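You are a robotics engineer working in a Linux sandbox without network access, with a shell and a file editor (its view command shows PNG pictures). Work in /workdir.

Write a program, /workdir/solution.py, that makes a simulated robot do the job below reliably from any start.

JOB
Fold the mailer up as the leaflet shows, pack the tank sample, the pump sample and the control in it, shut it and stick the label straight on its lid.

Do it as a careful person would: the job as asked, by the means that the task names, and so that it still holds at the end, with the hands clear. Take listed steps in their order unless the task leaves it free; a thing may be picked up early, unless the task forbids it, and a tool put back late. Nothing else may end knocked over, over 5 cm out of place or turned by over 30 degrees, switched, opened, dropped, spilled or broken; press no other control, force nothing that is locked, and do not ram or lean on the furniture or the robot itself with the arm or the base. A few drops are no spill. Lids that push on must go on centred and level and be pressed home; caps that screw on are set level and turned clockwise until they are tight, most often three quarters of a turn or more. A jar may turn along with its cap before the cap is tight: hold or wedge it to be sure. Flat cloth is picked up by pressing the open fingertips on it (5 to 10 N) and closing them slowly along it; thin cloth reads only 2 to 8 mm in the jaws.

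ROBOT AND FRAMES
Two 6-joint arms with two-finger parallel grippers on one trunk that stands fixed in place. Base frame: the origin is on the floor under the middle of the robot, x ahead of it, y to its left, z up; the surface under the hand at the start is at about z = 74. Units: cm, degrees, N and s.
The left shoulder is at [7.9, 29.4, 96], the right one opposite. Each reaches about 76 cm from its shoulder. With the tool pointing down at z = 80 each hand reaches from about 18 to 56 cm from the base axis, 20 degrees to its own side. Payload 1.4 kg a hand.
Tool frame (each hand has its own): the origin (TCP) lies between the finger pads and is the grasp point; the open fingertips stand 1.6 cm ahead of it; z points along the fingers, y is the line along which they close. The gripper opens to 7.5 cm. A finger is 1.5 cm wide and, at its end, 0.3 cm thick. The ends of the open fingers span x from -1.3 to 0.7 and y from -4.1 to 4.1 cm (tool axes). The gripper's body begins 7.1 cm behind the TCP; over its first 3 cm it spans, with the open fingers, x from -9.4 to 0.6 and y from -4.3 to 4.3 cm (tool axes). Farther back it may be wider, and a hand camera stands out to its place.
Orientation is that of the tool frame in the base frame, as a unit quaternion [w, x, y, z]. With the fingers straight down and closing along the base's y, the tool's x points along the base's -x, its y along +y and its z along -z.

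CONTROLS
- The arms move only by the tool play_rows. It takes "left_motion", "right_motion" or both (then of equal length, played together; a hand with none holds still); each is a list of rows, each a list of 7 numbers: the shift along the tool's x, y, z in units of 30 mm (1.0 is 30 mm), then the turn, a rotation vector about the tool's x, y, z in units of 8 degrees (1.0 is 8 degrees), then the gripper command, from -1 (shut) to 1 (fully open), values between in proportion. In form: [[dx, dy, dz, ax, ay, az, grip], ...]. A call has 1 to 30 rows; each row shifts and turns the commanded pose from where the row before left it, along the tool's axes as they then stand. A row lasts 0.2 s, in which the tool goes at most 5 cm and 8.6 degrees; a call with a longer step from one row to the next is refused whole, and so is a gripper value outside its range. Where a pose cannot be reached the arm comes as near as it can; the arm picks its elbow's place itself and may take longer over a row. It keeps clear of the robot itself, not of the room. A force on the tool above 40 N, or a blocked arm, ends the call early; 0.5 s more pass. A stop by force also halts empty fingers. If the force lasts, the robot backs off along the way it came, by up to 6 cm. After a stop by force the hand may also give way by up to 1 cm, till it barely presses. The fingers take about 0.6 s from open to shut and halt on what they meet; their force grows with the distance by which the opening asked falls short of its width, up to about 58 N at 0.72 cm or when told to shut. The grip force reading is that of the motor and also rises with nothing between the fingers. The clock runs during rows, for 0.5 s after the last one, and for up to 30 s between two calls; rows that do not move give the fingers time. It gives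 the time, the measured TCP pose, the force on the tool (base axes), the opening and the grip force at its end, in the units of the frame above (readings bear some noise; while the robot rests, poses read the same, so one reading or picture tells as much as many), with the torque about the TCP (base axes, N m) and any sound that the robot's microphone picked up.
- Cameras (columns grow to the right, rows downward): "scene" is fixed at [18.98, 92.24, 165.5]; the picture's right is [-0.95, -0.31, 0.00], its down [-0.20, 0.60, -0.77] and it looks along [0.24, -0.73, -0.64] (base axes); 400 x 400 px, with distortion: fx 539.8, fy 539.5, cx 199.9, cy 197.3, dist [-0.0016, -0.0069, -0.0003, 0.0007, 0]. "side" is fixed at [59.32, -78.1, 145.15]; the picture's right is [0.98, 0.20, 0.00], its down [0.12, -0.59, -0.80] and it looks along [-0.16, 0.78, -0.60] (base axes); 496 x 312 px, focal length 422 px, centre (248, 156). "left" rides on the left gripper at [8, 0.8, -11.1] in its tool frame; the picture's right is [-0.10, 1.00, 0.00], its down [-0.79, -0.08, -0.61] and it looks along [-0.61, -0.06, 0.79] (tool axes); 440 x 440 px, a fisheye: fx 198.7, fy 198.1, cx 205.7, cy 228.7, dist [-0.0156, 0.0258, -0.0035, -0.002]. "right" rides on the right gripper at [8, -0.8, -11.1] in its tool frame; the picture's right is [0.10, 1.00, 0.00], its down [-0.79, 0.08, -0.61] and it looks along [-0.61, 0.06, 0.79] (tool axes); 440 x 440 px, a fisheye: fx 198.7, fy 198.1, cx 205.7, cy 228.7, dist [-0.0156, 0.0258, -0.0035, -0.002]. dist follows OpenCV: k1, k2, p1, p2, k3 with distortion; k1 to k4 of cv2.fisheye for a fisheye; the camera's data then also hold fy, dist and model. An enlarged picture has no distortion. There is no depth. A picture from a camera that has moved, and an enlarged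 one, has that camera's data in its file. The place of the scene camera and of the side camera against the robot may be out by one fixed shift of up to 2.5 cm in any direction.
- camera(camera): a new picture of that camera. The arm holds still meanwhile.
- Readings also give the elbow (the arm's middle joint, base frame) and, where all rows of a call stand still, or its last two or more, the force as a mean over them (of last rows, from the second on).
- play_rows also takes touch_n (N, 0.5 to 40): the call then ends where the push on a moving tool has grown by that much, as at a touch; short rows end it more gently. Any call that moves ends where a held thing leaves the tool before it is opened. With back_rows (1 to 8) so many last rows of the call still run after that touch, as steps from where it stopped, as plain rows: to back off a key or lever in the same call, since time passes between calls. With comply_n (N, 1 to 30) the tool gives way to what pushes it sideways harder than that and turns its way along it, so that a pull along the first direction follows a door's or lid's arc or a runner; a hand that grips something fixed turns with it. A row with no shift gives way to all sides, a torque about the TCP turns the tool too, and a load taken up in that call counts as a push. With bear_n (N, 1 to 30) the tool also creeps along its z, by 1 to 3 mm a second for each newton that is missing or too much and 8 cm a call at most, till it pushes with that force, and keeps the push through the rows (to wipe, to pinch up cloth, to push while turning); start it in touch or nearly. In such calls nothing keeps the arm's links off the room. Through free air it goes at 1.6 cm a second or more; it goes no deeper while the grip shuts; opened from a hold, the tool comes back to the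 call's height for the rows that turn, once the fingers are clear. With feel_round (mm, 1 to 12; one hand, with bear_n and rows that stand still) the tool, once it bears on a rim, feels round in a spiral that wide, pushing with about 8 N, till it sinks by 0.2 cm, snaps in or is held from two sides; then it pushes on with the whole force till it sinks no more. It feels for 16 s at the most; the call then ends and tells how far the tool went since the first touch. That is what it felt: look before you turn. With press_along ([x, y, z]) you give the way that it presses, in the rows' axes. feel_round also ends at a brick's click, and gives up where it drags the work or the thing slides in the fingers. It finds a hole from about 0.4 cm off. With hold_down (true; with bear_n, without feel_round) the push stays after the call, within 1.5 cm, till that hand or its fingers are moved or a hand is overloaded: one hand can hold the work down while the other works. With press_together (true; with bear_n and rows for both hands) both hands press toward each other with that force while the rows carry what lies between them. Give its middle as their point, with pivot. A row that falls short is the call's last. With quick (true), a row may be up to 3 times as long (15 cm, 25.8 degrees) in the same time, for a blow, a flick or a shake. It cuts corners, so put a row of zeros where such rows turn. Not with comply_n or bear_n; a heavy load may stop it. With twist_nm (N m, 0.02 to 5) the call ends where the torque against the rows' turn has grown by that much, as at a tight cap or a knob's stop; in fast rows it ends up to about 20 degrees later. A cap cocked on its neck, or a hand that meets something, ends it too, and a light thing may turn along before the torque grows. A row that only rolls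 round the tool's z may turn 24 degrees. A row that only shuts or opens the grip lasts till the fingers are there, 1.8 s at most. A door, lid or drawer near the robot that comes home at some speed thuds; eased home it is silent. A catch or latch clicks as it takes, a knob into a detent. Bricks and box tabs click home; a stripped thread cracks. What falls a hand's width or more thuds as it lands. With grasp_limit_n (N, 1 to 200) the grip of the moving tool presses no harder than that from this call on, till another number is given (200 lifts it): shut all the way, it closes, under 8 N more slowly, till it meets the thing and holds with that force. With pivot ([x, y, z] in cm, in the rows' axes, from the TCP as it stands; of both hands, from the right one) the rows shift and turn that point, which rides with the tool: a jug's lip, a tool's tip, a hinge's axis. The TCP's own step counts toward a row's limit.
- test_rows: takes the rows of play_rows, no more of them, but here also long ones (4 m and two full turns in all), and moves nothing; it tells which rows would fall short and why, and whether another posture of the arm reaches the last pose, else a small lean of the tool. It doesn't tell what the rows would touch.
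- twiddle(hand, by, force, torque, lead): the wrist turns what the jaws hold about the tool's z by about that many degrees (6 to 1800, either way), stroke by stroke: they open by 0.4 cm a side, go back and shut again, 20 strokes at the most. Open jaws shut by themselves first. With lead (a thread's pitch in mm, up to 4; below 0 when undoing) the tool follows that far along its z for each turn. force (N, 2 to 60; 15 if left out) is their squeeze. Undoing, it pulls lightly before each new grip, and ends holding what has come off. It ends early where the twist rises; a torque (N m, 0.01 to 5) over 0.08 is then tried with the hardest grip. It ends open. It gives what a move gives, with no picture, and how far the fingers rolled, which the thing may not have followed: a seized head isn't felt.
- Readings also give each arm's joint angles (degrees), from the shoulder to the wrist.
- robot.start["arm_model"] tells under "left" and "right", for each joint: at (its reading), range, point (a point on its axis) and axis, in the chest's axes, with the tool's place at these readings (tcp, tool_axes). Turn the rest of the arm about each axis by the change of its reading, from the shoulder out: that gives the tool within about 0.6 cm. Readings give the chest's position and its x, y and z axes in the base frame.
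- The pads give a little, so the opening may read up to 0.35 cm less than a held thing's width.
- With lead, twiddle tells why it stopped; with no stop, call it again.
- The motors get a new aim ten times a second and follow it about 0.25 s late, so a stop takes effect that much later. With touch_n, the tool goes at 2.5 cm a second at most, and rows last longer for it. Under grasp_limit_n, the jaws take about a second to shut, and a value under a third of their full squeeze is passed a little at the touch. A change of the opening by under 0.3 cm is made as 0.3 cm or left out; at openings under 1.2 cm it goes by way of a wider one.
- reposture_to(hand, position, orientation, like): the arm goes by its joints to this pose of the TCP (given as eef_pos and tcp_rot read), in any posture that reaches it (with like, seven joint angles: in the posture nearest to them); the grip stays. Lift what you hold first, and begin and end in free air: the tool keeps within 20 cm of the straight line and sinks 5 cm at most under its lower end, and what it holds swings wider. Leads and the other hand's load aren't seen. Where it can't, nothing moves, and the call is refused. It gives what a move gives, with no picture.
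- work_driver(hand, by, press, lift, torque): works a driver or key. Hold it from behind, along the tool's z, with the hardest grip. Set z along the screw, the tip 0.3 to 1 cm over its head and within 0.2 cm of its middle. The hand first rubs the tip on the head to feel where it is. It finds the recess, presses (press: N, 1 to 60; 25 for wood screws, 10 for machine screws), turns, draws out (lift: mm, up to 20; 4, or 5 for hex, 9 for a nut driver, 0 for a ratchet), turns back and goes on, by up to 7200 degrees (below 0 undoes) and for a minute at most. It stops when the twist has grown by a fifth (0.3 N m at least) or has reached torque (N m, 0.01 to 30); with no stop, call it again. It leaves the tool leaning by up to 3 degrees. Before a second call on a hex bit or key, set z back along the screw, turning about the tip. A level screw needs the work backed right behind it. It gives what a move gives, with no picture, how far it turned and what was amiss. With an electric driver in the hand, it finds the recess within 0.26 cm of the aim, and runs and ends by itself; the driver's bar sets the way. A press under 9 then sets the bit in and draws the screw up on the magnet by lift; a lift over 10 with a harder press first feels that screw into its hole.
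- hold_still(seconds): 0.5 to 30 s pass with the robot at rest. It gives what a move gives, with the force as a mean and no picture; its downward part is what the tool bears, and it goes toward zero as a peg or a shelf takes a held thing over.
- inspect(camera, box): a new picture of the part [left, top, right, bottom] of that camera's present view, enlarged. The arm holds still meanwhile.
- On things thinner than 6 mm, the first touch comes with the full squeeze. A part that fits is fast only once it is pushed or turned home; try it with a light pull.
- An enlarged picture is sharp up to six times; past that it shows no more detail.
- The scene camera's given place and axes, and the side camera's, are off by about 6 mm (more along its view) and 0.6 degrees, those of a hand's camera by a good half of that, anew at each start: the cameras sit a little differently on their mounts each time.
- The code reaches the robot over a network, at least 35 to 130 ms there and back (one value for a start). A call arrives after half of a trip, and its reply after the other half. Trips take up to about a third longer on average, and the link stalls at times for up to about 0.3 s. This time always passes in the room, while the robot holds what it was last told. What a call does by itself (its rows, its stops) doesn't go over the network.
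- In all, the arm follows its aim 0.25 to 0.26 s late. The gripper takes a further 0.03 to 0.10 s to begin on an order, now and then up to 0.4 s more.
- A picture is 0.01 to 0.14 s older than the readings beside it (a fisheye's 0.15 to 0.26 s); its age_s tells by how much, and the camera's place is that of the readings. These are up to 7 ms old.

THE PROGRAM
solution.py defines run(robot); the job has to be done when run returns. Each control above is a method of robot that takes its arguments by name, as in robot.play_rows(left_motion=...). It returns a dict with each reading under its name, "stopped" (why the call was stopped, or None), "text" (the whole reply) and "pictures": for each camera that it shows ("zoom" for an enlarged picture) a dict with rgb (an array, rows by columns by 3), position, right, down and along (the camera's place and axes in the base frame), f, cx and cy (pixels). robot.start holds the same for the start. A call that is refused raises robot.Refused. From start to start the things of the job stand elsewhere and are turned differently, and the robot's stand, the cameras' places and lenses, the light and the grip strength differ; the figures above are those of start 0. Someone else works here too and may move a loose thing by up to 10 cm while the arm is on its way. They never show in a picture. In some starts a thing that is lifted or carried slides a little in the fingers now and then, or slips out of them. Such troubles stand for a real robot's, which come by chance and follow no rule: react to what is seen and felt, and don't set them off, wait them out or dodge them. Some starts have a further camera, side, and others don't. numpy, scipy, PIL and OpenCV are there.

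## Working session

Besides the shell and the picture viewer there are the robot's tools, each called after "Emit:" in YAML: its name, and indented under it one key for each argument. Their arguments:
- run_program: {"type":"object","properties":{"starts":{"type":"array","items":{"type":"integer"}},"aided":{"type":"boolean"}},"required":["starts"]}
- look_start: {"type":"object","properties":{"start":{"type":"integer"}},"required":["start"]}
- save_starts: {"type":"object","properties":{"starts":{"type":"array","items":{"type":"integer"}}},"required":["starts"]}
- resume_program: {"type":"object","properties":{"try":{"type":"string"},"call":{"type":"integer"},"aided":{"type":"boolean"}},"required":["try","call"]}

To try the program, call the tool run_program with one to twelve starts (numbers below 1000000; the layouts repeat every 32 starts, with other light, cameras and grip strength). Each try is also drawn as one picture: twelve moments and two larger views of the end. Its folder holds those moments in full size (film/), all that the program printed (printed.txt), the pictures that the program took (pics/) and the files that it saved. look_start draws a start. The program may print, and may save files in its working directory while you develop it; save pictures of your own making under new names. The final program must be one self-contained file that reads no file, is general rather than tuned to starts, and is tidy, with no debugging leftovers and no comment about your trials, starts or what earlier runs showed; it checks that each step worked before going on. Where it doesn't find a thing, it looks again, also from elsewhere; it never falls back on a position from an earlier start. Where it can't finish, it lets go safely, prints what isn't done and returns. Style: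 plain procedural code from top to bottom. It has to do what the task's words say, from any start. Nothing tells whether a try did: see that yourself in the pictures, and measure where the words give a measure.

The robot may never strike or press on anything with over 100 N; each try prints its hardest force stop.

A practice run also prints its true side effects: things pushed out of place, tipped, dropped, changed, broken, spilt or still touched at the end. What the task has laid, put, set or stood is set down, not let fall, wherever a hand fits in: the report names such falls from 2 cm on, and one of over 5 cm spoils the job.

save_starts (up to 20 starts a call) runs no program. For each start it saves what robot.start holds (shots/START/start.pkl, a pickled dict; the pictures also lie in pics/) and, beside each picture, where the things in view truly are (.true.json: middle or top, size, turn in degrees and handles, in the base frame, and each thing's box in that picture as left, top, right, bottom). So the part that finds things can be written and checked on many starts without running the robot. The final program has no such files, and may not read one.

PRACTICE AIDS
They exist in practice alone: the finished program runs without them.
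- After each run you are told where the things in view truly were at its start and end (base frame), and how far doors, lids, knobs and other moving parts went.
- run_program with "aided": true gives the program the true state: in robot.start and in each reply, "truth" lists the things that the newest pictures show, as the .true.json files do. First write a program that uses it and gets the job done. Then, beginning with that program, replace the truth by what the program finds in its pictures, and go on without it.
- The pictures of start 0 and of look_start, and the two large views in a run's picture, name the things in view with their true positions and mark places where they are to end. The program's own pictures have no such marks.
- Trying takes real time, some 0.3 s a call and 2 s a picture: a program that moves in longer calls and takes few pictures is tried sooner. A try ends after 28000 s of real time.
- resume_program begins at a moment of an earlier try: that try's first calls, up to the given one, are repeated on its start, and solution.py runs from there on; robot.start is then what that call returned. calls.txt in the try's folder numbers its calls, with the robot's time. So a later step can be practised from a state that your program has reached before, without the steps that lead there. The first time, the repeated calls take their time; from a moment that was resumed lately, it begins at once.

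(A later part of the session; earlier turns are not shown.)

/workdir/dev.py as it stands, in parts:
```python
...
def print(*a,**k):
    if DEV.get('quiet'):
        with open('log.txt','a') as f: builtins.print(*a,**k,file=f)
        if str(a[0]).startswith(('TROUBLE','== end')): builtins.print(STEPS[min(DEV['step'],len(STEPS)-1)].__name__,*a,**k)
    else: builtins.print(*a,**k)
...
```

Emit:
run_program:
  starts: [224,226,230,231,234,237,238,242,243,245,247,253]

```text
start 224: the program ran to its end; ended at 949 s after 616 calls; force stops 0; side effects: none; picture: runs/125_start224/film.png
truly, at the start (base frame, cm): mailer middle [38.9, -0.7, 74.1], turned -102.0 degrees; tank sample middle [42.1, 31.9, 75.7], turned -121.0 degrees; mailer inside top [39.3, -0.8, 74.3], turned -102.0 degrees; pump sample middle [55.2, 18.7, 75.7], turned -37.0 degrees; control middle [60.1, 28.1, 75.7], turned -14.0 degrees; label middle [55.5, -27.7, 81.5], turned -85.0 degrees; mailer right front ear middle [28.9, -9.6, 74.1], turned to -0.0 degrees (shut 90.0, open 0.0); mailer right outer wall middle [36.4, -12.2, 74.1], turned to -0.0 degrees (shut 90.0, open 0.0); mailer right wall top middle [35.8, -15.4, 74.1], turned to -0.0 degrees (shut 90.0, open 0.0); mailer right inner wall middle [35.1, -18.4, 74.1], turned to -0.0 degrees (shut 90.0, open 0.0); mailer front wall middle [31.0, 1.0, 74.1], turned to 0.0 degrees (shut 90.0, open 0.0); mailer right back ear middle [44.4, -12.9, 74.1], turned to 0.0 degrees (shut 90.0, open 0.0); mailer back wall middle [46.8, -2.4, 74.1], turned to -0.0 degrees (shut 90.0, open 0.0); mailer right lid wing middle [52.5, -13.6, 74.1], turned to 0.0 degrees (shut 90.0, open 0.0); white lead middle [38.4, 49.0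, 74.2]; mailer left front ear middle [33.4, 11.4, 74.1], turned to -0.0 degrees (shut 90.0, open 0.0)
truly, at the end (base frame, cm): mailer middle [40.6, -1.4, 74.1], turned -90.0 degrees; tank sample middle [39.6, -6.1, 76.0], turned 160.0 degrees; mailer inside top [41.0, -1.4, 74.3], turned -90.0 degrees; pump sample middle [39.5, -1.6, 76.0], turned -119.0 degrees; control middle [39.7, 2.7, 76.0], turned -95.0 degrees; label middle [41.0, -3.1, 79.9], turned -89.0 degrees; white lead middle [38.4, 49.0, 74.2]; red lead middle [38.4, 61.0, 74.2]; mailer right wall top middle [40.5, -9.9, 80.0], turned to 84.9 degrees (shut 90.0, open 0.0); mailer right front ear middle [37.6, -9.9, 76.9], turned to 89.4 degrees (shut 90.0, open 0.0); mailer right outer wall middle [40.5, -10.2, 77.1], turned to 89.5 degrees (shut 90.0, open 0.0); mailer right inner wall middle [40.5, -9.5, 77.2], turned to 94.3 degrees (shut 90.0, open 0.0); mailer right lid wing middle [40.7, -9.1, 77.6], turned to 89.0 degrees (shut 90.0, open 0.0); mailer right back ear middle [43.4, -9.9, 76.9], turned to 89.5 degrees (shut 90.0, open 0.0); label feeder middle [59.8, -27.4, 77.7], turned -85.0 degrees
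truly, parts that move: mailer right front ear turns from 90 (shut) to 0 (open) degrees: -0 at the start, -27.8 to 147.9 on the way, 89.4 at the end; mailer right outer wall turns from 90 (shut) to 0 (open) degrees: -0 at the start, -0 to 90.5 on the way, 89.5 at the end; mailer right wall top turns from 90 (shut) to 0 (open) degrees: -0 at the start, -0 to 91.7 on the way, 84.9 at the end; mailer right inner wall turns from 90 (shut) to 0 (open) degrees: -0 at the start, -0.1 to 100.8 on the way, 94.3 at the end; mailer front wall turns from 90 (shut) to 0 (open) degrees: 0 at the start, 0 to 148.4 on the way, 89.3 at the end; mailer right back ear turns from 90 (shut) to 0 (open) degrees: 0 at the start, 0 to 144.9 on the way, 89.5 at the end; mailer back wall turns from 90 (shut) to 0 (open) degrees: -0 at the start, -1.3 to 128.8 on the way, 91.1 at the end; mailer right lid wing turns from 90 (shut) to 0 (open) degrees: 0 at the start, 0 to 150 on the way, 89 at the end
The label is 0.3 cm from its place and turned by 1 degrees.

start 226: the program ran to its end; ended at 947 s after 600 calls; force stops 0; side effects: none; picture: runs/125_start226/film.png
truly, at the start (base frame, cm): mailer middle [37.7, -2.3, 74.1], turned -110.0 degrees; tank sample middle [53.2, 17.0, 75.7], turned -116.0 degrees; mailer inside top [38.1, -2.4, 74.3], turned -110.0 degrees; pump sample middle [63.0, 26.7, 75.7], turned 57.0 degrees; control middle [51.3, 31.8, 75.7], turned 22.0 degrees; label middle [49.5, -28.3, 81.5], turned -109.0 degrees; mailer right front ear middle [26.6, -9.7, 74.1], turned to -0.0 degrees (shut 90.0, open 0.0); mailer front wall middle [30.2, 0.4, 74.1], turned to 0.0 degrees (shut 90.0, open 0.0); mailer right outer wall middle [33.7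, -13.3, 74.1], turned to -0.0 degrees (shut 90.0, open 0.0); mailer right wall top middle [32.6, -16.4, 74.1], turned to -0.0 degrees (shut 90.0, open 0.0); mailer right inner wall middle [31.5, -19.3, 74.1], turned to -0.0 degrees (shut 90.0, open 0.0); white lead middle [38.4, 44.0, 74.2]; red lead middle [38.4, 56.0, 74.2]; mailer right back ear middle [41.4, -15.1, 74.1], turned to 0.0 degrees (shut 90.0, open 0.0); mailer back wall middle [45.3, -5.1, 74.1], turned to -0.0 degrees (shut 90.0, open 0.0); mailer left front ear middle [34.0, 10.5, 74.1], turned to -0.0 degrees (shut 90.0, open 0.0)
truly, at the end (base frame, cm): mailer middle [41.5, -0.8, 74.1], turned -94.0 degrees; tank sample middle [40.5, -5.5, 76.0], turned 162.0 degrees; mailer inside top [41.9, -0.8, 74.3], turned -94.0 degrees; pump sample middle [40.7, -0.9, 76.0], turned -29.0 degrees; control middle [41.2, 3.4, 76.0], turned -57.0 degrees; label middle [41.7, -2.6, 79.9], turned -93.0 degrees; label feeder middle [53.6, -29.7, 77.7], turned -109.0 degrees; red lead middle [38.4, 56.0, 74.2]; white lead middle [38.4, 44.0, 74.2]; mailer right wall top middle [40.9, -9.3, 80.0], turned to 78.1 degrees (shut 90.0, open 0.0); mailer right front ear middle [38.0, -9.1, 76.9], turned to 89.5 degrees (shut 90.0, open 0.0); mailer right outer wall middle [40.9, -9.6, 77.1], turned to 89.6 degrees (shut 90.0, open 0.0); mailer right inner wall middle [41.0, -8.9, 77.3], turned to 101.0 degrees (shut 90.0, open 0.0); mailer right lid wing middle [41.1, -8.5, 77.6], turned to 89.0 degrees (shut 90.0, open 0.0); mailer right back ear middle [43.8, -9.5, 76.9], turned to 89.5 degrees (shut 90.0, open 0.0)
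truly, parts that move: mailer right front ear turns from 90 (shut) to 0 (open) degrees: -0 at the start, -30.2 to 147.5 on the way, 89.5 at the end; mailer front wall turns from 90 (shut) to 0 (open) degrees: 0 at the start, 0 to 149.2 on the way, 89.3 at the end; mailer right outer wall turns from 90 (shut) to 0 (open) degrees: -0 at the start, -0 to 90.5 on the way, 89.6 at the end; mailer right wall top turns from 90 (shut) to 0 (open) degrees: -0 at the start, -0 to 87.1 on the way, 78.1 at the end; mailer right inner wall turns from 90 (shut) to 0 (open) degrees: -0 at the start, -0 to 106.1 on the way, 101 at the end; mailer right back ear turns from 90 (shut) to 0 (open) degrees: 0 at the start, 0 to 143.1 on the way, 89.5 at the end; mailer back wall turns from 90 (shut) to 0 (open) degrees: -0 at the start, -3.5 to 128.5 on the way, 91.1 at the end; mailer left front ear turns from 90 (shut) to 0 (open) degrees: -0 at the start, -30.2 to 152.6 on the way, 89.4 at the end
The label is 0.2 cm from its place and turned by 0 degrees.

start 230: the program ran to its end; ended at 980 s after 618 calls; force stops 1, the hardest at 40 N; side effects: none; picture: runs/125_start230/film.png
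truly, at the start (base frame, cm): mailer middle [40.6, 0.7, 74.1], turned -109.0 degrees; tank sample middle [51.2, 33.7, 75.7], turned 10.0 degrees; mailer inside top [41.0, 0.5, 74.3], turned -109.0 degrees; pump sample middle [72.1, 21.6, 75.7], turned -64.0 degrees; control middle [38.3, 25.3, 75.7], turned -142.0 degrees; label middle [53.0, -24.7, 81.5], turned -93.0 degrees; mailer left front ear middle [36.6, 13.4, 74.1], turned to -0.0 degrees (shut 90.0, open 0.0); mailer left inner wall middle [46.5, 17.8, 74.1], turned to -0.0 degrees (shut 90.0, open 0.0); mailer left wall top middle [45.5, 14.8, 74.1], turned to -0.0 degrees (shut 90.0, open 0.0); mailer left outer wall middle [44.4, 11.8, 74.1], turned to -0.0 degrees (shut 90.0, open 0.0); mailer front wall middle [33.0, 3.3, 74.1], turned to 0.0 degrees (shut 90.0, open 0.0); mailer left back ear middle [51.6, 8.2, 74.1], turned to 0.0 degrees (shut 90.0, open 0.0); mailer back wall middle [48.2, -2.0, 74.1], turned to -0.0 degrees (shut 90.0, open 0.0); mailer right front ear middle [29.6, -6.9, 74.1], turned to -0.0 degrees (shut 90.0, open 0.0); label feeder middle [57.3, -24.9, 77.7], turned -93.0 degrees; mailer left lid wing middle [58.9, 4.7, 74.1], turned to 0.0 degrees (shut 90.0, open 0.0)
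truly, at the end (base frame, cm): mailer middle [41.3, -1.2, 74.1], turned -85.0 degrees; tank sample middle [41.2, -5.9, 76.0], turned -123.0 degrees; mailer inside top [41.7, -1.2, 74.3], turned -85.0 degrees; pump sample middle [41.0, -1.7, 76.0], turned -140.0 degrees; control middle [40.4, 2.7, 76.0], turned -157.0 degrees; label middle [41.9, -2.9, 79.9], turned -85.0 degrees; white lead middle [38.4, 54.0, 74.2]; red lead middle [38.4, 66.0, 74.2]
truly, parts that move: mailer left front ear turns from 90 (shut) to 0 (open) degrees: -0 at the start, -29.8 to 146.4 on the way, 89.4 at the end; mailer left inner wall turns from 90 (shut) to 0 (open) degrees: -0 at the start, -0 to 99.2 on the way, 95.9 at the end; mailer left wall top turns from 90 (shut) to 0 (open) degrees: -0 at the start, -0 to 98.5 on the way, 83.3 at the end; mailer left outer wall turns from 90 (shut) to 0 (open) degrees: -0 at the start, -0 to 90.4 on the way, 89.6 at the end; mailer front wall turns from 90 (shut) to 0 (open) degrees: 0 at the start, 0 to 149.2 on the way, 89.3 at the end; mailer left back ear turns from 90 (shut) to 0 (open) degrees: 0 at the start, -2.7 to 138.9 on the way, 89.5 at the end; mailer back wall turns from 90 (shut) to 0 (open) degrees: -0 at the start, -1 to 129.1 on the way, 91.1 at the end; mailer right front ear turns from 90 (shut) to 0 (open) degrees: -0 at the start, -29.8 to 145 on the way, 89.4 at the end
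stick label: the left hand was stopped (stopped in row 2 (left hand): the force on the tool passed its limit at 40 N (the readings are from after the stop); the commanded pose is now the measured one)
The label is 0.3 cm from its place and turned by 0 degrees.

start 231: the program ran to its end; ended at 899 s after 536 calls; force stops 0; side effects: none; picture: runs/125_start231/film.png
truly, at the start (base frame, cm): mailer middle [37.3, 1.8, 74.1], turned -120.0 degrees; tank sample middle [33.3, 22.5, 75.7], turned 46.0 degrees; mailer inside top [37.6, 1.6, 74.3], turned -120.0 degrees; pump sample middle [46.0, 29.9, 75.7], turned -178.0 degrees; control middle [53.8, 23.5, 75.7], turned -12.0 degrees; label middle [51.4, -35.1, 81.5], turned -54.0 degrees; mailer right wall top middle [29.8, -11.2, 74.1], turned to -0.0 degrees (shut 90.0, open 0.0); mailer right outer wall middle [31.4, -8.4, 74.1], turned to -0.0 degrees (shut 90.0, open 0.0); mailer right inner wall middle [28.3, -14.0, 74.1], turned to 0.0 degrees (shut 90.0, open 0.0); mailer right back ear middle [38.8, -11.5, 74.1], turned to 0.0 degrees (shut 90.0, open 0.0); mailer right front ear middle [25.1, -3.6, 74.1], turned to -0.0 degrees (shut 90.0, open 0.0); mailer back wall middle [44.3, -2.2, 74.1], turned to -0.0 degrees (shut 90.0, open 0.0); mailer front wall middle [30.3, 5.8, 74.1], turned to 0.0 degrees (shut 90.0, open 0.0); mailer right lid wing middle [46.3, -14.7, 74.1], turned to 0.0 degrees (shut 90.0, open 0.0); white lead middle [38.4, 44.0, 74.2]; mailer lid middle [51.1, -6.2, 74.1], turned to -0.0 degrees (shut 90.0, open 0.0)
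truly, at the end (base frame, cm): mailer middle [40.8, -2.5, 74.1], turned -93.0 degrees; tank sample middle [39.6, -7.0, 76.0], turned -114.0 degrees; mailer inside top [41.2, -2.5, 74.3], turned -93.0 degrees; pump sample middle [40.1, -2.9, 76.0], turned 99.0 degrees; control middle [40.2, 1.5, 76.0], turned -96.0 degrees; label middle [40.8, -4.3, 79.9], turned -94.0 degrees; white lead middle [38.4, 44.0, 74.2]; red lead middle [38.4, 56.0, 74.2]; white plug middle [50.4, 41.8, 74.6], turned -90.0 degrees; white plug middle [50.4, 46.2, 74.6], turned -90.0 degrees; red plug middle [50.4, 53.8, 74.6], turned -90.0 degrees; red plug middle [50.4, 58.2, 74.6], turned -90.0 degrees; mailer left wall top middle [41.2, 6.0, 80.0], turned to 87.0 degrees (shut 90.0, open 0.0); mailer left front ear middle [38.3, 6.2, 76.9], turned to 89.4 degrees (shut 90.0, open 0.0); mailer left outer wall middle [41.2, 6.4, 77.1], turned to 89.5 degrees (shut 90.0, open 0.0); mailer left inner wall middle [41.2, 5.7, 77.2], turned to 92.3 degrees (shut 90.0, open 0.0)
truly, parts that move: mailer right wall top turns from 90 (shut) to 0 (open) degrees: -0 at the start, -0 to 95.9 on the way, 83.9 at the end; mailer right outer wall turns from 90 (shut) to 0 (open) degrees: -0 at the start, -0 to 90.4 on the way, 89.5 at the end; mailer right inner wall turns from 90 (shut) to 0 (open) degrees: 0 at the start, 0 to 103.8 on the way, 95.4 at the end; mailer right back ear turns from 90 (shut) to 0 (open) degrees: 0 at the start, 0 to 126.6 on the way, 89.5 at the end; mailer right front ear turns from 90 (shut) to 0 (open) degrees: -0 at the start, -13.6 to 143.5 on the way, 89.4 at the end; mailer back wall turns from 90 (shut) to 0 (open) degrees: -0 at the start, -0.4 to 129.3 on the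 way, 91.1 at the end; mailer front wall turns from 90 (shut) to 0 (open) degrees: 0 at the start, 0 to 143 on the way, 89.3 at the end; mailer right lid wing turns from 90 (shut) to 0 (open) degrees: 0 at the start, -0.7 to 152.9 on the way, 89.6 at the end
The label is 0.0 cm from its place and turned by 1 degrees.

start 234: the program ran to its end; ended at 848 s after 553 calls; force stops 0; side effects: none; picture: runs/125_start234/film.png
truly, at the start (base frame, cm): mailer middle [35.7, -7.1, 74.1], turned -107.0 degrees; tank sample middle [33.3, 16.2, 75.7], turned 51.0 degrees; mailer inside top [36.1, -7.2, 74.3], turned -107.0 degrees; pump sample middle [48.4, 17.1, 75.7], turned -146.0 degrees; control middle [40.2, 19.1, 75.7], turned 20.0 degrees; label middle [53.4, -41.6, 81.5], turned -89.0 degrees; mailer right outer wall middle [32.3, -18.3, 74.1], turned to -0.0 degrees (shut 90.0, open 0.0); red lead middle [38.4, 51.0, 74.2]; mailer right front ear middle [25.0, -15.0, 74.1], turned to -0.0 degrees (shut 90.0, open 0.0); mailer right wall top middle [31.3, -21.4, 74.1], turned to -0.0 degrees (shut 90.0, open 0.0); white lead middle [38.4, 39.0, 74.2]; mailer right inner wall middle [30.4, -24.4, 74.1], turned to -0.0 degrees (shut 90.0, open 0.0); mailer right back ear middle [40.1, -19.7, 74.1], turned to 0.0 degrees (shut 90.0, open 0.0); mailer front wall middle [28.1, -4.7, 74.1], turned to 0.0 degrees (shut 90.0, open 0.0); mailer back wall middle [43.4, -9.5, 74.1], turned to -0.0 degrees (shut 90.0, open 0.0); mailer right lid wing middle [48.1, -21.2, 74.1], turned to 0.0 degrees (shut 90.0, open 0.0)
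truly, at the end (base frame, cm): mailer middle [40.5, -0.3, 74.1], turned -90.0 degrees; tank sample middle [39.8, -5.1, 76.0], turned -9.0 degrees; mailer inside top [40.9, -0.3, 74.3], turned -90.0 degrees; pump sample middle [39.8, -0.7, 76.0], turned 133.0 degrees; control middle [39.9, 3.4, 76.0], turned -55.0 degrees; label middle [40.7, -1.9, 79.9], turned -90.0 degrees; white lead middle [38.4, 39.0, 74.2]; red lead middle [38.4, 51.0, 74.2]; white plug middle [50.4, 41.2, 74.6], turned -90.0 degrees; white plug middle [50.4, 36.8, 74.6], turned -90.0 degrees; red plug middle [50.4, 48.8, 74.6], turned -90.0 degrees; red plug middle [50.4, 53.2, 74.6], turned -90.0 degrees; mailer left wall top middle [40.5, 8.2, 80.0], turned to 86.8 degrees (shut 90.0, open 0.0); mailer left front ear middle [37.5, 8.2, 76.9], turned to 89.4 degrees (shut 90.0, open 0.0); mailer left outer wall middle [40.5, 8.5, 77.1], turned to 89.5 degrees (shut 90.0, open 0.0); mailer left inner wall middle [40.5, 7.8, 77.2], turned to 92.5 degrees (shut 90.0, open 0.0)
truly, parts that move: mailer right outer wall turns from 90 (shut) to 0 (open) degrees: -0 at the start, -0 to 90.5 on the way, 89.5 at the end; mailer right front ear turns from 90 (shut) to 0 (open) degrees: -0 at the start, -27.2 to 147.6 on the way, 89.4 at the end; mailer right wall top turns from 90 (shut) to 0 (open) degrees: -0 at the start, -0 to 96.9 on the way, 83.7 at the end; mailer right inner wall turns from 90 (shut) to 0 (open) degrees: -0 at the start, -0 to 111.6 on the way, 95.6 at the end; mailer right back ear turns from 90 (shut) to 0 (open) degrees: 0 at the start, 0 to 139.4 on the way, 89.5 at the end; mailer front wall turns from 90 (shut) to 0 (open) degrees: 0 at the start, 0 to 148.1 on the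 way, 89.3 at the end; mailer back wall turns from 90 (shut) to 0 (open) degrees: -0 at the start, -1.7 to 128.5 on the way, 91.1 at the end; mailer right lid wing turns from 90 (shut) to 0 (open) degrees: 0 at the start, -0.5 to 154.5 on the way, 90.2 at the end
The label is 0.3 cm from its place and turned by 0 degrees.

start 237: the program ran to its end; ended at 1021 s after 637 calls; force stops 0; side effects: none; picture: runs/125_start237/film.png
truly, at the start (base frame, cm): mailer middle [47.1, -5.6, 74.1], turned -121.0 degrees; tank sample middle [70.3, 22.2, 75.7], turned -74.0 degrees; mailer inside top [47.4, -5.8, 74.3], turned -121.0 degrees; pump sample middle [47.4, 22.3, 75.7], turned -173.0 degrees; control middle [55.3, 30.2, 75.7], turned -146.0 degrees; label middle [59.3, -32.0, 81.5], turned -95.0 degrees; mailer right front ear middle [34.8, -10.8, 74.1], turned to -0.0 degrees (shut 90.0, open 0.0); mailer right outer wall middle [41.1, -15.7, 74.1], turned to -0.0 degrees (shut 90.0, open 0.0); mailer right wall top middle [39.4, -18.5, 74.1], turned to -0.0 degrees (shut 90.0, open 0.0); mailer right inner wall middle [37.8, -21.2, 74.1], turned to -0.0 degrees (shut 90.0, open 0.0); mailer front wall middle [40.2, -1.5, 74.1], turned to 0.0 degrees (shut 90.0, open 0.0); mailer right back ear middle [48.4, -18.9, 74.1], turned to 0.0 degrees (shut 90.0, open 0.0); mailer left front ear middle [45.8, 7.7, 74.1], turned to -0.0 degrees (shut 90.0, open 0.0); mailer back wall middle [54.0, -9.7, 74.1], turned to -0.0 degrees (shut 90.0, open 0.0); mailer left outer wall middle [53.1, 4.5, 74.1], turned to -0.0 degrees (shut 90.0, open 0.0); mailer right lid wing middle [55.8, -22.2, 74.1], turned to 0.0 degrees (shut 90.0, open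 0.0)
truly, at the end (base frame, cm): mailer middle [41.1, -1.8, 74.1], turned -94.0 degrees; tank sample middle [40.5, -6.6, 76.0], turned -176.0 degrees; mailer inside top [41.5, -1.8, 74.3], turned -94.0 degrees; pump sample middle [40.7, -2.2, 76.0], turned 103.0 degrees; control middle [41.2, 2.3, 76.0], turned 132.0 degrees; label middle [41.3, -3.5, 79.9], turned -94.0 degrees
truly, parts that move: mailer right front ear turns from 90 (shut) to 0 (open) degrees: -0 at the start, -37.6 to 147.7 on the way, 89.4 at the end; mailer right outer wall turns from 90 (shut) to 0 (open) degrees: -0 at the start, -0.7 to 90.5 on the way, 89.5 at the end; mailer right wall top turns from 90 (shut) to 0 (open) degrees: -0 at the start, -0 to 97.6 on the way, 87.8 at the end; mailer right inner wall turns from 90 (shut) to 0 (open) degrees: -0 at the start, -0.1 to 100.2 on the way, 91.5 at the end; mailer front wall turns from 90 (shut) to 0 (open) degrees: 0 at the start, 0 to 151.1 on the way, 89.3 at the end; mailer right back ear turns from 90 (shut) to 0 (open) degrees: 0 at the start, 0 to 147.7 on the way, 89.4 at the end; mailer left front ear turns from 90 (shut) to 0 (open) degrees: -0 at the start, -37.6 to 146.3 on the way, 89.4 at the end; mailer back wall turns from 90 (shut) to 0 (open) degrees: -0 at the start, -1.1 to 129.5 on the way, 91.1 at the end
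raise back wall: the left hand missed the back wall
The label is 0.2 cm from its place and turned by 0 degrees.

start 238: the program ran to its end; ended at 1013 s after 619 calls; force stops 0; side effects: none; picture: runs/125_start238/film.png
truly, at the start (base frame, cm): mailer middle [51.2, 4.2, 74.1], turned 103.0 degrees; tank sample middle [65.4, 19.6, 75.7], turned -145.0 degrees; mailer inside top [50.8, 4.1, 74.3], turned 103.0 degrees; pump sample middle [49.3, 33.0, 75.7], turned -36.0 degrees; control middle [36.1, 22.5, 75.7], turned -6.0 degrees; label middle [38.0, -27.8, 81.5], turned -77.0 degrees; mailer left lid wing middle [37.8, -8.9, 74.1], turned to 0.0 degrees (shut 90.0, open 0.0); mailer tuck flap middle [28.3, -1.0, 74.1], turned to 0.0 degrees (shut 90.0, open 0.0); mailer lid middle [35.6, 0.6, 74.1], turned to -0.0 degrees (shut 90.0, open 0.0); mailer right back ear middle [41.1, 12.9, 74.1], turned to 0.0 degrees (shut 90.0, open 0.0); mailer right lid wing middle [33.4, 10.2, 74.1], turned to 0.0 degrees (shut 90.0, open 0.0); mailer right inner wall middle [47.1, 21.9, 74.1], turned to -0.0 degrees (shut 90.0, open 0.0); mailer right wall top middle [47.8, 18.8, 74.1], turned to -0.0 degrees (shut 90.0, open 0.0); mailer left back ear middle [45.9, -8.0, 74.1], turned to 0.0 degrees (shut 90.0, open 0.0); mailer right outer wall middle [48.5, 15.7, 74.1], turned to -0.0 degrees (shut 90.0, open 0.0); mailer back wall middle [43.3, 2.4, 74.1], turned to -0.0 degrees (shut 90.0, open 0.0)
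truly, at the end (base frame, cm): mailer middle [41.8, -1.6, 74.1], turned -93.0 degrees; tank sample middle [40.8, -6.4, 76.0], turned 152.0 degrees; mailer inside top [42.2, -1.6, 74.3], turned -93.0 degrees; pump sample middle [41.0, -2.1, 76.0], turned -121.0 degrees; control middle [41.6, 2.4, 76.0], turned -146.0 degrees; label middle [41.7, -3.2, 79.9], turned -93.0 degrees; white lead middle [38.4, 54.0, 74.2]; white plug middle [50.4, 51.8, 74.6], turned -90.0 degrees; white plug middle [50.4, 56.2, 74.6], turned -90.0 degrees; red lead middle [38.4, 66.0, 74.2]; mailer left wall top middle [42.2, 6.9, 80.0], turned to 88.8 degrees (shut 90.0, open 0.0); red plug middle [50.4, 63.8, 74.6], turned -90.0 degrees; mailer left front ear middle [39.3, 7.1, 76.9], turned to 89.4 degrees (shut 90.0, open 0.0); mailer left outer wall middle [42.2, 7.3, 77.1], turned to 89.5 degrees (shut 90.0, open 0.0); mailer left inner wall middle [42.2, 6.5, 77.1], turned to 90.5 degrees (shut 90.0, open 0.0); mailer left lid wing middle [42.3, 5.6, 77.7], turned to 103.2 degrees (shut 90.0, open 0.0)
truly, parts that move: mailer left lid wing turns from 90 (shut) to 0 (open) degrees: 0 at the start, -1.2 to 172 on the way, 103.2 at the end; mailer tuck flap turns from 90 (shut) to 0 (open) degrees: 0 at the start, -0.4 to 115.8 on the way, 88 at the end; mailer lid turns from 90 (shut) to 0 (open) degrees: -0 at the start, -3.5 to 91.5 on the way, 91.5 at the end; mailer right back ear turns from 90 (shut) to 0 (open) degrees: 0 at the start, 0 to 144.6 on the way, 89.4 at the end; mailer right lid wing turns from 90 (shut) to 0 (open) degrees: 0 at the start, -0.5 to 152.6 on the way, 89.2 at the end; mailer right inner wall turns from 90 (shut) to 0 (open) degrees: -0 at the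 start, -0.1 to 99.4 on the way, 88.7 at the end; mailer right wall top turns from 90 (shut) to 0 (open) degrees: -0 at the start, -0 to 97.3 on the way, 90.6 at the end; mailer left back ear turns from 90 (shut) to 0 (open) degrees: 0 at the start, -1.7 to 139 on the way, 89.4 at the end
The label is 0.2 cm from its place and turned by 0 degrees.

start 242: the program ran to its end; ended at 880 s after 548 calls; force stops 0; side effects: none; picture: runs/125_start242/film.png
truly, at the start (base frame, cm): mailer middle [38.6, 3.6, 74.1], turned -80.0 degrees; tank sample middle [37.8, 40.4, 75.7], turned -107.0 degrees; mailer inside top [39.0, 3.7, 74.3], turned -80.0 degrees; pump sample middle [56.9, 30.1, 75.7], turned 73.0 degrees; control middle [26.8, 34.5, 75.7], turned 94.0 degrees; label middle [49.8, -20.7, 81.5], turned -106.0 degrees; mailer left inner wall middle [35.5, 21.5, 74.1], turned to -0.0 degrees (shut 90.0, open 0.0); mailer left wall top middle [36.0, 18.4, 74.1], turned to -0.0 degrees (shut 90.0, open 0.0); mailer left outer wall middle [36.6, 15.2, 74.1], turned to -0.0 degrees (shut 90.0, open 0.0); mailer left front ear middle [28.9, 12.9, 74.1], turned to -0.0 degrees (shut 90.0, open 0.0); mailer left back ear middle [44.5, 15.6, 74.1], turned to 0.0 degrees (shut 90.0, open 0.0); label feeder middle [53.9, -21.9, 77.7], turned -106.0 degrees; mailer right inner wall middle [41.6, -14.2, 74.1], turned to -0.0 degrees (shut 90.0, open 0.0); mailer front wall middle [30.7, 2.3, 74.1], turned to 0.0 degrees (shut 90.0, open 0.0); mailer right wall top middle [41.1, -11.1, 74.1], turned to -0.0 degrees (shut 90.0, open 0.0); mailer left lid wing middle [52.6, 16.0, 74.1], turned to 0.0 degrees (shut 90.0, open 0.0)
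truly, at the end (base frame, cm): mailer middle [39.7, -0.6, 74.1], turned -87.0 degrees; tank sample middle [39.3, -5.2, 76.0], turned 179.0 degrees; mailer inside top [40.1, -0.6, 74.3], turned -87.0 degrees; pump sample middle [39.2, -1.2, 76.0], turned -5.0 degrees; control middle [38.9, 3.4, 76.0], turned -63.0 degrees; label middle [40.2, -2.4, 79.9], turned -88.0 degrees; white lead middle [33.4, 59.0, 74.2]; red lead middle [33.4, 71.0, 74.2]; white plug middle [45.4, 56.8, 74.6], turned -90.0 degrees; white plug middle [45.4, 61.2, 74.6], turned -90.0 degrees
truly, parts that move: mailer left inner wall turns from 90 (shut) to 0 (open) degrees: -0 at the start, -0 to 108.9 on the way, 98.4 at the end; mailer left wall top turns from 90 (shut) to 0 (open) degrees: -0 at the start, -0.1 to 98.6 on the way, 80.8 at the end; mailer left outer wall turns from 90 (shut) to 0 (open) degrees: -0 at the start, -0 to 90.4 on the way, 89.6 at the end; mailer left front ear turns from 90 (shut) to 0 (open) degrees: -0 at the start, -28 to 150.4 on the way, 89.4 at the end; mailer left back ear turns from 90 (shut) to 0 (open) degrees: 0 at the start, -1.3 to 135.5 on the way, 89.5 at the end; mailer right inner wall turns from 90 (shut) to 0 (open) degrees: -0 at the start, -0.1 to 101.2 on the way, 89.4 at the end; mailer front wall turns from 90 (shut) to 0 (open) degrees: 0 at the start, 0 to 148.7 on the way, 89.3 at the end; mailer right wall top turns from 90 (shut) to 0 (open) degrees: -0 at the start, -0 to 94.8 on the way, 89.9 at the end
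The label is 0.2 cm from its place and turned by 1 degrees.

start 243: the program ran to its end; ended at 864 s after 518 calls; force stops 0; side effects: none; picture: runs/125_start243/film.png
truly, at the start (base frame, cm): mailer middle [41.7, 11.8, 74.1], turned -86.0 degrees; tank sample middle [40.4, 40.3, 75.7], turned 20.0 degrees; mailer inside top [42.1, 11.9, 74.3], turned -86.0 degrees; pump sample middle [62.9, 40.2, 75.7], turned 179.0 degrees; control middle [68.8, 27.5, 75.7], turned 73.0 degrees; label middle [43.5, -22.2, 81.5], turned -102.0 degrees; mailer right front ear middle [34.6, 0.5, 74.1], turned to -0.0 degrees (shut 90.0, open 0.0); mailer left inner wall middle [40.3, 29.9, 74.1], turned to -0.0 degrees (shut 90.0, open 0.0); mailer left wall top middle [40.5, 26.8, 74.1], turned to -0.0 degrees (shut 90.0, open 0.0); mailer left outer wall middle [40.8, 23.5, 74.1], turned to -0.0 degrees (shut 90.0, open 0.0); mailer left front ear middle [33.0, 21.9, 74.1], turned to -0.0 degrees (shut 90.0, open 0.0); mailer right wall top middle [42.8, -3.1, 74.1], turned to -0.0 degrees (shut 90.0, open 0.0); mailer right outer wall middle [42.6, 0.1, 74.1], turned to -0.0 degrees (shut 90.0, open 0.0); mailer right inner wall middle [43.1, -6.3, 74.1], turned to -0.0 degrees (shut 90.0, open 0.0); mailer front wall middle [33.7, 11.2, 74.1], turned to 0.0 degrees (shut 90.0, open 0.0); mailer left back ear middle [48.7, 23.1, 74.1], turned to 0.0 degrees (shut 90.0, open 0.0)
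truly, at the end (base frame, cm): mailer middle [40.6, -0.9, 74.1], turned -84.0 degrees; tank sample middle [40.5, -5.6, 76.0], turned -56.0 degrees; mailer inside top [41.0, -0.9, 74.3], turned -84.0 degrees; pump sample middle [40.4, -1.2, 76.0], turned 101.0 degrees; control middle [40.2, 2.9, 76.0], turned 0.0 degrees; label middle [41.3, -2.6, 79.9], turned -84.0 degrees; white lead middle [43.4, 59.0, 74.2]; red lead middle [43.4, 71.0, 74.2]
truly, parts that move: mailer right front ear turns from 90 (shut) to 0 (open) degrees: -0 at the start, -8.9 to 143.6 on the way, 89.4 at the end; mailer left inner wall turns from 90 (shut) to 0 (open) degrees: -0 at the start, -0 to 99 on the way, 94.4 at the end; mailer left wall top turns from 90 (shut) to 0 (open) degrees: -0 at the start, -0 to 98.5 on the way, 84.8 at the end; mailer left outer wall turns from 90 (shut) to 0 (open) degrees: -0 at the start, -0 to 90.4 on the way, 89.5 at the end; mailer left front ear turns from 90 (shut) to 0 (open) degrees: -0 at the start, -8.9 to 147.4 on the way, 89.4 at the end; mailer right wall top turns from 90 (shut) to 0 (open) degrees: -0 at the start, -0 to 90.8 on the way, 80.9 at the end; mailer right outer wall turns from 90 (shut) to 0 (open) degrees: -0 at the start, -0 to 90.7 on the way, 89.6 at the end; mailer right inner wall turns from 90 (shut) to 0 (open) degrees: -0 at the start, -0.1 to 110.2 on the way, 98.3 at the end
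The label is 0.4 cm from its place and turned by 1 degrees.

start 245: the program ran to its end; ended at 1279 s after 755 calls; force stops 2, the hardest at 40 N; side effects: none; picture: runs/125_start245/film.png
truly, at the start (base frame, cm): mailer middle [48.2, 7.9, 74.1], turned 140.0 degrees; tank sample middle [47.3, 39.2, 75.7], turned 32.0 degrees; mailer inside top [47.9, 7.5, 74.3], turned 140.0 degrees; pump sample middle [63.9, 26.1, 75.7], turned 95.0 degrees; control middle [37.2, 34.9, 75.7], turned 149.0 degrees; label middle [40.7, -23.8, 81.5], turned -76.0 degrees; mailer right lid wing middle [30.4, 1.8, 74.1], turned to 0.0 degrees (shut 90.0, open 0.0); mailer tuck flap middle [33.2, -10.2, 74.1], turned to -0.0 degrees (shut 90.0, open 0.0); mailer lid middle [38.0, -4.4, 74.1], turned to -0.0 degrees (shut 90.0, open 0.0); mailer right inner wall middle [34.2, 19.4, 74.1], turned to -0.0 degrees (shut 90.0, open 0.0); mailer right back ear middle [34.9, 8.6, 74.1], turned to 0.0 degrees (shut 90.0, open 0.0); mailer right wall top middle [36.6, 17.4, 74.1], turned to -0.0 degrees (shut 90.0, open 0.0); mailer back wall middle [43.0, 1.6, 74.1], turned to -0.0 degrees (shut 90.0, open 0.0); mailer right outer wall middle [39.1, 15.3, 74.1], turned to -0.0 degrees (shut 90.0, open 0.0); mailer right front ear middle [44.9, 20.8, 74.1], turned to -0.0 degrees (shut 90.0, open 0.0); mailer left lid wing middle [45.6, -10.7, 74.1], turned to 0.0 degrees (shut 90.0, open 0.0)
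truly, at the end (base frame, cm): mailer middle [42.2, -2.9, 74.1], turned -94.0 degrees; tank sample middle [41.1, -7.1, 76.0], turned -54.0 degrees; mailer inside top [42.6, -2.9, 74.3], turned -94.0 degrees; label middle [42.7, -5.0, 79.9], turned -95.0 degrees; white lead middle [38.4, 54.0, 74.2]
truly, parts that move: mailer right lid wing turns from 90 (shut) to 0 (open) degrees: 0 at the start, -3.1 to 154.3 on the way, 90.3 at the end; mailer tuck flap turns from 90 (shut) to 0 (open) degrees: -0 at the start, -3.1 to 115.8 on the way, 88 at the end; mailer lid turns from 90 (shut) to 0 (open) degrees: -0 at the start, -2.6 to 91.5 on the way, 91.5 at the end; mailer right inner wall turns from 90 (shut) to 0 (open) degrees: -0 at the start, -0.1 to 112.3 on the way, 97.3 at the end; mailer right back ear turns from 90 (shut) to 0 (open) degrees: 0 at the start, 0 to 147.6 on the way, 89.5 at the end; mailer right wall top turns from 90 (shut) to 0 (open) degrees: -0 at the start, -0 to 95.9 on the way, 81.9 at the end; mailer back wall turns from 90 (shut) to 0 (open) degrees: -0 at the start, -2.1 to 128.7 on the way, 91.1 at the end; mailer right outer wall turns from 90 (shut) to 0 (open) degrees: -0 at the start, -0 to 90.4 on the way, 89.6 at the end
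drag blank: the left and the right hand was stopped (stopped in row 3 (left hand): the force on the tool passed its limit at 40 N (the readings are from after the stop); the commanded pose is now the measured one)
drag blank: the left and the right hand was stopped (stopped in row 10 (right hand): the arm was blocked (hand on something outside); the commanded pose is now the measured one)
pry front wall: the left hand was stopped (stopped in row 12 (left hand): the force on the tool passed its limit at 40 N (the readings are from after the stop); the commanded pose is now the measured one)
The label is 0.4 cm from its place and turned by 1 degrees.

start 247: the program ran to its end; ended at 867 s after 548 calls; force stops 0; side effects: none; picture: runs/125_start247/film.png
truly, at the start (base frame, cm): mailer middle [38.3, 15.9, 74.1], turned -87.0 degrees; tank sample middle [40.0, 43.7, 75.7], turned 158.0 degrees; mailer inside top [38.7, 16.0, 74.3], turned -87.0 degrees; pump sample middle [51.2, 35.6, 75.7], turned -152.0 degrees; control middle [62.3, 35.5, 75.7], turned 77.0 degrees; label middle [44.0, -20.7, 81.5], turned -87.0 degrees; mailer right front ear middle [31.0, 4.7, 74.1], turned to -0.0 degrees (shut 90.0, open 0.0); mailer right wall top middle [39.2, 1.0, 74.1], turned to -0.0 degrees (shut 90.0, open 0.0); mailer right inner wall middle [39.4, -2.2, 74.1], turned to -0.0 degrees (shut 90.0, open 0.0); mailer right outer wall middle [39.0, 4.2, 74.1], turned to -0.0 degrees (shut 90.0, open 0.0); mailer front wall middle [30.3, 15.5, 74.1], turned to 0.0 degrees (shut 90.0, open 0.0); white lead middle [38.4, 59.0, 74.2]; red lead middle [38.4, 71.0, 74.2]; mailer right back ear middle [46.8, 5.7, 74.1], turned to 0.0 degrees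 (shut 90.0, open 0.0); mailer back wall middle [46.3, 16.4, 74.1], turned to -0.0 degrees (shut 90.0, open 0.0); mailer left front ear middle [29.7, 26.2, 74.1], turned to -0.0 degrees (shut 90.0, open 0.0)
truly, at the end (base frame, cm): mailer middle [39.9, -1.0, 74.1], turned -82.0 degrees; tank sample middle [40.1, -5.4, 76.0], turned 87.0 degrees; mailer inside top [40.3, -0.9, 74.3], turned -82.0 degrees; pump sample middle [39.4, -1.3, 76.0], turned 135.0 degrees; control middle [39.0, 2.5, 76.0], turned 0.0 degrees; label middle [40.2, -2.4, 79.9], turned -81.0 degrees; label feeder middle [48.3, -20.4, 77.7], turned -87.0 degrees; white lead middle [38.4, 59.0, 74.2]; mailer right wall top middle [41.2, -9.4, 80.0], turned to 87.5 degrees (shut 90.0, open 0.0); mailer right front ear middle [38.3, -9.8, 76.9], turned to 89.4 degrees (shut 90.0, open 0.0); mailer right outer wall middle [41.2, -9.7, 77.1], turned to 89.5 degrees (shut 90.0, open 0.0); mailer right inner wall middle [41.1, -9.0, 77.2], turned to 91.7 degrees (shut 90.0, open 0.0); mailer right lid wing middle [41.2, -8.5, 77.6], turned to 90.8 degrees (shut 90.0, open 0.0); red lead middle [38.4, 71.0, 74.2]; mailer right back ear middle [44.0, -9.0, 76.9], turned to 89.4 degrees (shut 90.0, open 0.0); mailer front wall middle [34.8, -1.7, 77.0], turned to 89.3 degrees (shut 90.0, open 0.0)
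truly, parts that move: mailer right front ear turns from 90 (shut) to 0 (open) degrees: -0 at the start, -33.7 to 146.9 on the way, 89.4 at the end; mailer right wall top turns from 90 (shut) to 0 (open) degrees: -0 at the start, -0 to 93.8 on the way, 87.5 at the end; mailer right inner wall turns from 90 (shut) to 0 (open) degrees: -0 at the start, -0 to 103.6 on the way, 91.7 at the end; mailer right outer wall turns from 90 (shut) to 0 (open) degrees: -0 at the start, -0 to 90.5 on the way, 89.5 at the end; mailer front wall turns from 90 (shut) to 0 (open) degrees: 0 at the start, 0 to 150.2 on the way, 89.3 at the end; mailer right back ear turns from 90 (shut) to 0 (open) degrees: 0 at the start, 0 to 150.8 on the way, 89.4 at the end; mailer back wall turns from 90 (shut) to 0 (open) degrees: -0 at the start, -0.5 to 126.7 on the way, 91.1 at the end; mailer left front ear turns from 90 (shut) to 0 (open) degrees: -0 at the start, -33.7 to 148.6 on the way, 89.4 at the end
The label is 0.4 cm from its place and turned by 0 degrees.

start 253: the program ran to its end; ended at 882 s after 573 calls; force stops 1, the hardest at 40 N; side effects: none; picture: runs/125_start253/film.png
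truly, at the start (base frame, cm): mailer middle [39.6, -6.9, 74.1], turned -90.0 degrees; tank sample middle [58.1, 24.5, 75.7], turned -67.0 degrees; mailer inside top [40.0, -6.9, 74.3], turned -90.0 degrees; pump sample middle [47.1, 17.0, 75.7], turned -46.0 degrees; control middle [58.3, 9.7, 75.7], turned 124.0 degrees; label middle [48.1, -35.8, 81.5], turned -74.0 degrees; mailer front wall middle [31.6, -6.9, 74.1], turned to 0.0 degrees (shut 90.0, open 0.0); mailer right front ear middle [31.7, -17.6, 74.1], turned to -0.0 degrees (shut 90.0, open 0.0); red lead middle [38.4, 56.0, 74.2]; white lead middle [38.4, 44.0, 74.2]; mailer right outer wall middle [39.6, -18.6, 74.1], turned to -0.0 degrees (shut 90.0, open 0.0); mailer right wall top middle [39.6, -21.9, 74.1], turned to -0.0 degrees (shut 90.0, open 0.0); mailer right inner wall middle [39.6, -25.0, 74.1], turned to -0.0 degrees (shut 90.0, open 0.0); mailer left front ear middle [31.7, 3.8, 74.1], turned to -0.0 degrees (shut 90.0, open 0.0); mailer right back ear middle [47.5, -17.6, 74.1], turned to 0.0 degrees (shut 90.0, open 0.0); mailer back wall middle [47.7, -6.9, 74.1], turned to -0.0 degrees (shut 90.0, open 0.0)
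truly, at the end (base frame, cm): mailer middle [40.8, -1.6, 74.1], turned -84.0 degrees; tank sample middle [40.4, -6.3, 76.0], turned -141.0 degrees; mailer inside top [41.2, -1.5, 74.3], turned -84.0 degrees; pump sample middle [40.1, -1.8, 76.0], turned -119.0 degrees; control middle [39.6, 2.5, 76.0], turned 89.0 degrees; label middle [41.4, -3.3, 79.9], turned -84.0 degrees; white lead middle [38.4, 44.0, 74.2]; red lead middle [38.4, 56.0, 74.2]; white plug middle [50.4, 46.2, 74.6], turned -90.0 degrees; white plug middle [50.4, 41.8, 74.6], turned -90.0 degrees; red plug middle [50.4, 53.8, 74.6], turned -90.0 degrees; red plug middle [50.4, 58.2, 74.6], turned -90.0 degrees
truly, parts that move: mailer front wall turns from 90 (shut) to 0 (open) degrees: 0 at the start, 0 to 148.8 on the way, 89.3 at the end; mailer right front ear turns from 90 (shut) to 0 (open) degrees: -0 at the start, -28.6 to 145.6 on the way, 89.4 at the end; mailer right outer wall turns from 90 (shut) to 0 (open) degrees: -0 at the start, -0 to 90.5 on the way, 89.5 at the end; mailer right wall top turns from 90 (shut) to 0 (open) degrees: -0 at the start, -0 to 90.3 on the way, 85 at the end; mailer right inner wall turns from 90 (shut) to 0 (open) degrees: -0 at the start, -0 to 101.2 on the way, 94.2 at the end; mailer left front ear turns from 90 (shut) to 0 (open) degrees: -0 at the start, -28.6 to 145.1 on the way, 89.4 at the end; mailer right back ear turns from 90 (shut) to 0 (open) degrees: 0 at the start, 0 to 149.3 on the way, 89.5 at the end; mailer back wall turns from 90 (shut) to 0 (open) degrees: -0 at the start, -2 to 128.5 on the way, 91.1 at the end
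pry front wall: the right hand was stopped (stopped in row 12 (right hand): the force on the tool passed its limit at 40 N (the readings are from after the stop); the commanded pose is now the measured one)
The label is 0.2 cm from its place and turned by 0 degrees.
```

```bash
cd /workdir; cp solution.py solution_v125.py; ls runs/125_start245 runs/125_start245/film; python3 -c "
from PIL import Image
print(Image.open('runs/125_start245/film.png').size)
import glob
for f in sorted(glob.glob('runs/125_start245/film/*.png')): print(f, Image.open(f).size)"
```

```text
runs/125_start245:
calls.txt
film
film.png
pics
printed.txt
solution.py

runs/125_start245/film:
00_0s.png
01_35s.png
02_68s.png
03_155s.png
04_213s.png
05_304s.png
06_439s.png
07_607s.png
08_791s.png
09_980s.png
10_1148s.png
11_1279s.png
(1280, 1000)
runs/125_start245/film/00_0s.png (640, 400)
runs/125_start245/film/01_35s.png (640, 400)
runs/125_start245/film/02_68s.png (640, 400)
runs/125_start245/film/03_155s.png (640, 400)
runs/125_start245/film/04_213s.png (640, 400)
runs/125_start245/film/05_304s.png (640, 400)
runs/125_start245/film/06_439s.png (640, 400)
runs/125_start245/film/07_607s.png (640, 400)
runs/125_start245/film/08_791s.png (640, 400)
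runs/125_start245/film/09_980s.png (640, 400)
runs/125_start245/film/10_1148s.png (640, 400)
runs/125_start245/film/11_1279s.png (640, 400)
```

View /workdir/runs/125_start245/film.png

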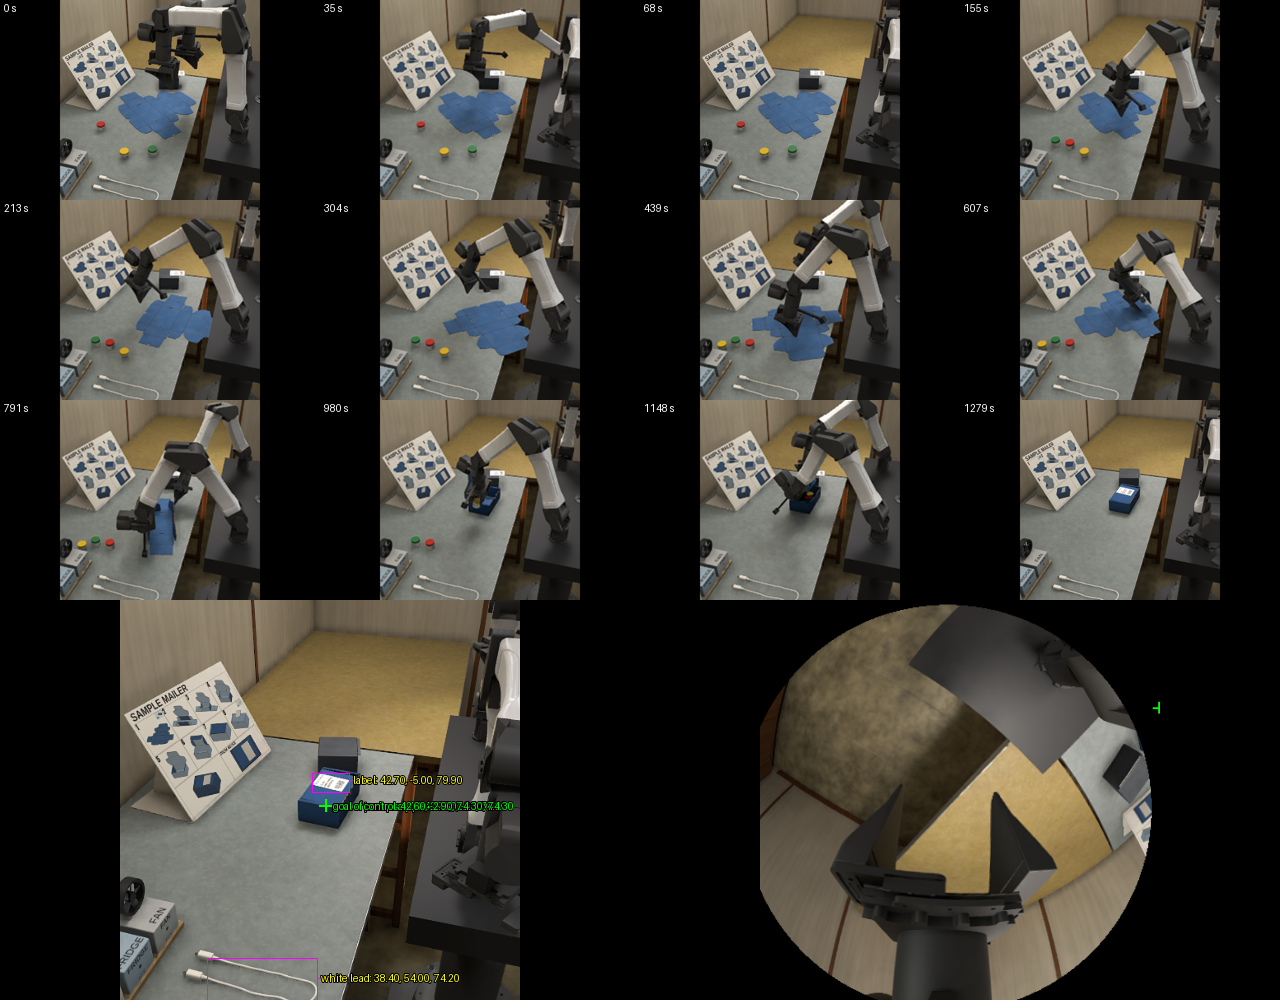

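```bash
cd /workdir; ls runs/125_start245/pics | tail -40 | tr '\n' ' '; echo; tail -12 runs/125_start245/calls.txt | cut -c1-200; for s in 224 226 230 231 234 237 238 242 243 245 247 253; do ls runs/125_start$s/pics | grep png | tail -3 | tr '\n' ' '; echo; done
```

```text
726_left.json 726_left.png 748_zoom.json 748_zoom.png 749_zoom.json 749_zoom.png 750_left.json 750_left.png 751_right.json 751_right.png 754_right.json 754_right.png 755_zoom.json 755_zoom.png 756_zoom.json 756_zoom.png 763_zoom.json 763_zoom.png 767_left.json 767_left.png 768_zoom.json 768_zoom.png 769_zoom.json 769_zoom.png 798_zoom.json 798_zoom.png 799_zoom.json 799_zoom.png 800_left.json 800_left.png 801_right.json 801_right.png 802_zoom.json 802_zoom.png 803_zoom.json 803_zoom.png 804_left.json 804_left.png 805_right.json 805_right.png 
744 1261.9 s play_rows
745 1261.9 s inspect
746 1262.0 s inspect
747 1262.4 s camera
748 1262.9 s camera
749 1263.3 s inspect
750 1263.4 s inspect
751 1263.8 s camera
752 1264.2 s camera
753 1271.2 s play_rows
754 1272.8 s play_rows
755 1279.3 s play_rows
662_zoom.png 663_left.png 664_right.png 
648_zoom.png 649_left.png 650_right.png 
666_zoom.png 667_left.png 668_right.png 
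580_zoom.png 581_left.png 582_right.png 
600_zoom.png 601_left.png 602_right.png 
684_zoom.png 685_left.png 686_right.png 
665_zoom.png 666_left.png 667_right.png 
594_zoom.png 595_left.png 596_right.png 
563_zoom.png 564_left.png 565_right.png 
803_zoom.png 804_left.png 805_right.png 
592_zoom.png 593_left.png 594_right.png 
617_zoom.png 618_left.png 619_right.png 
```

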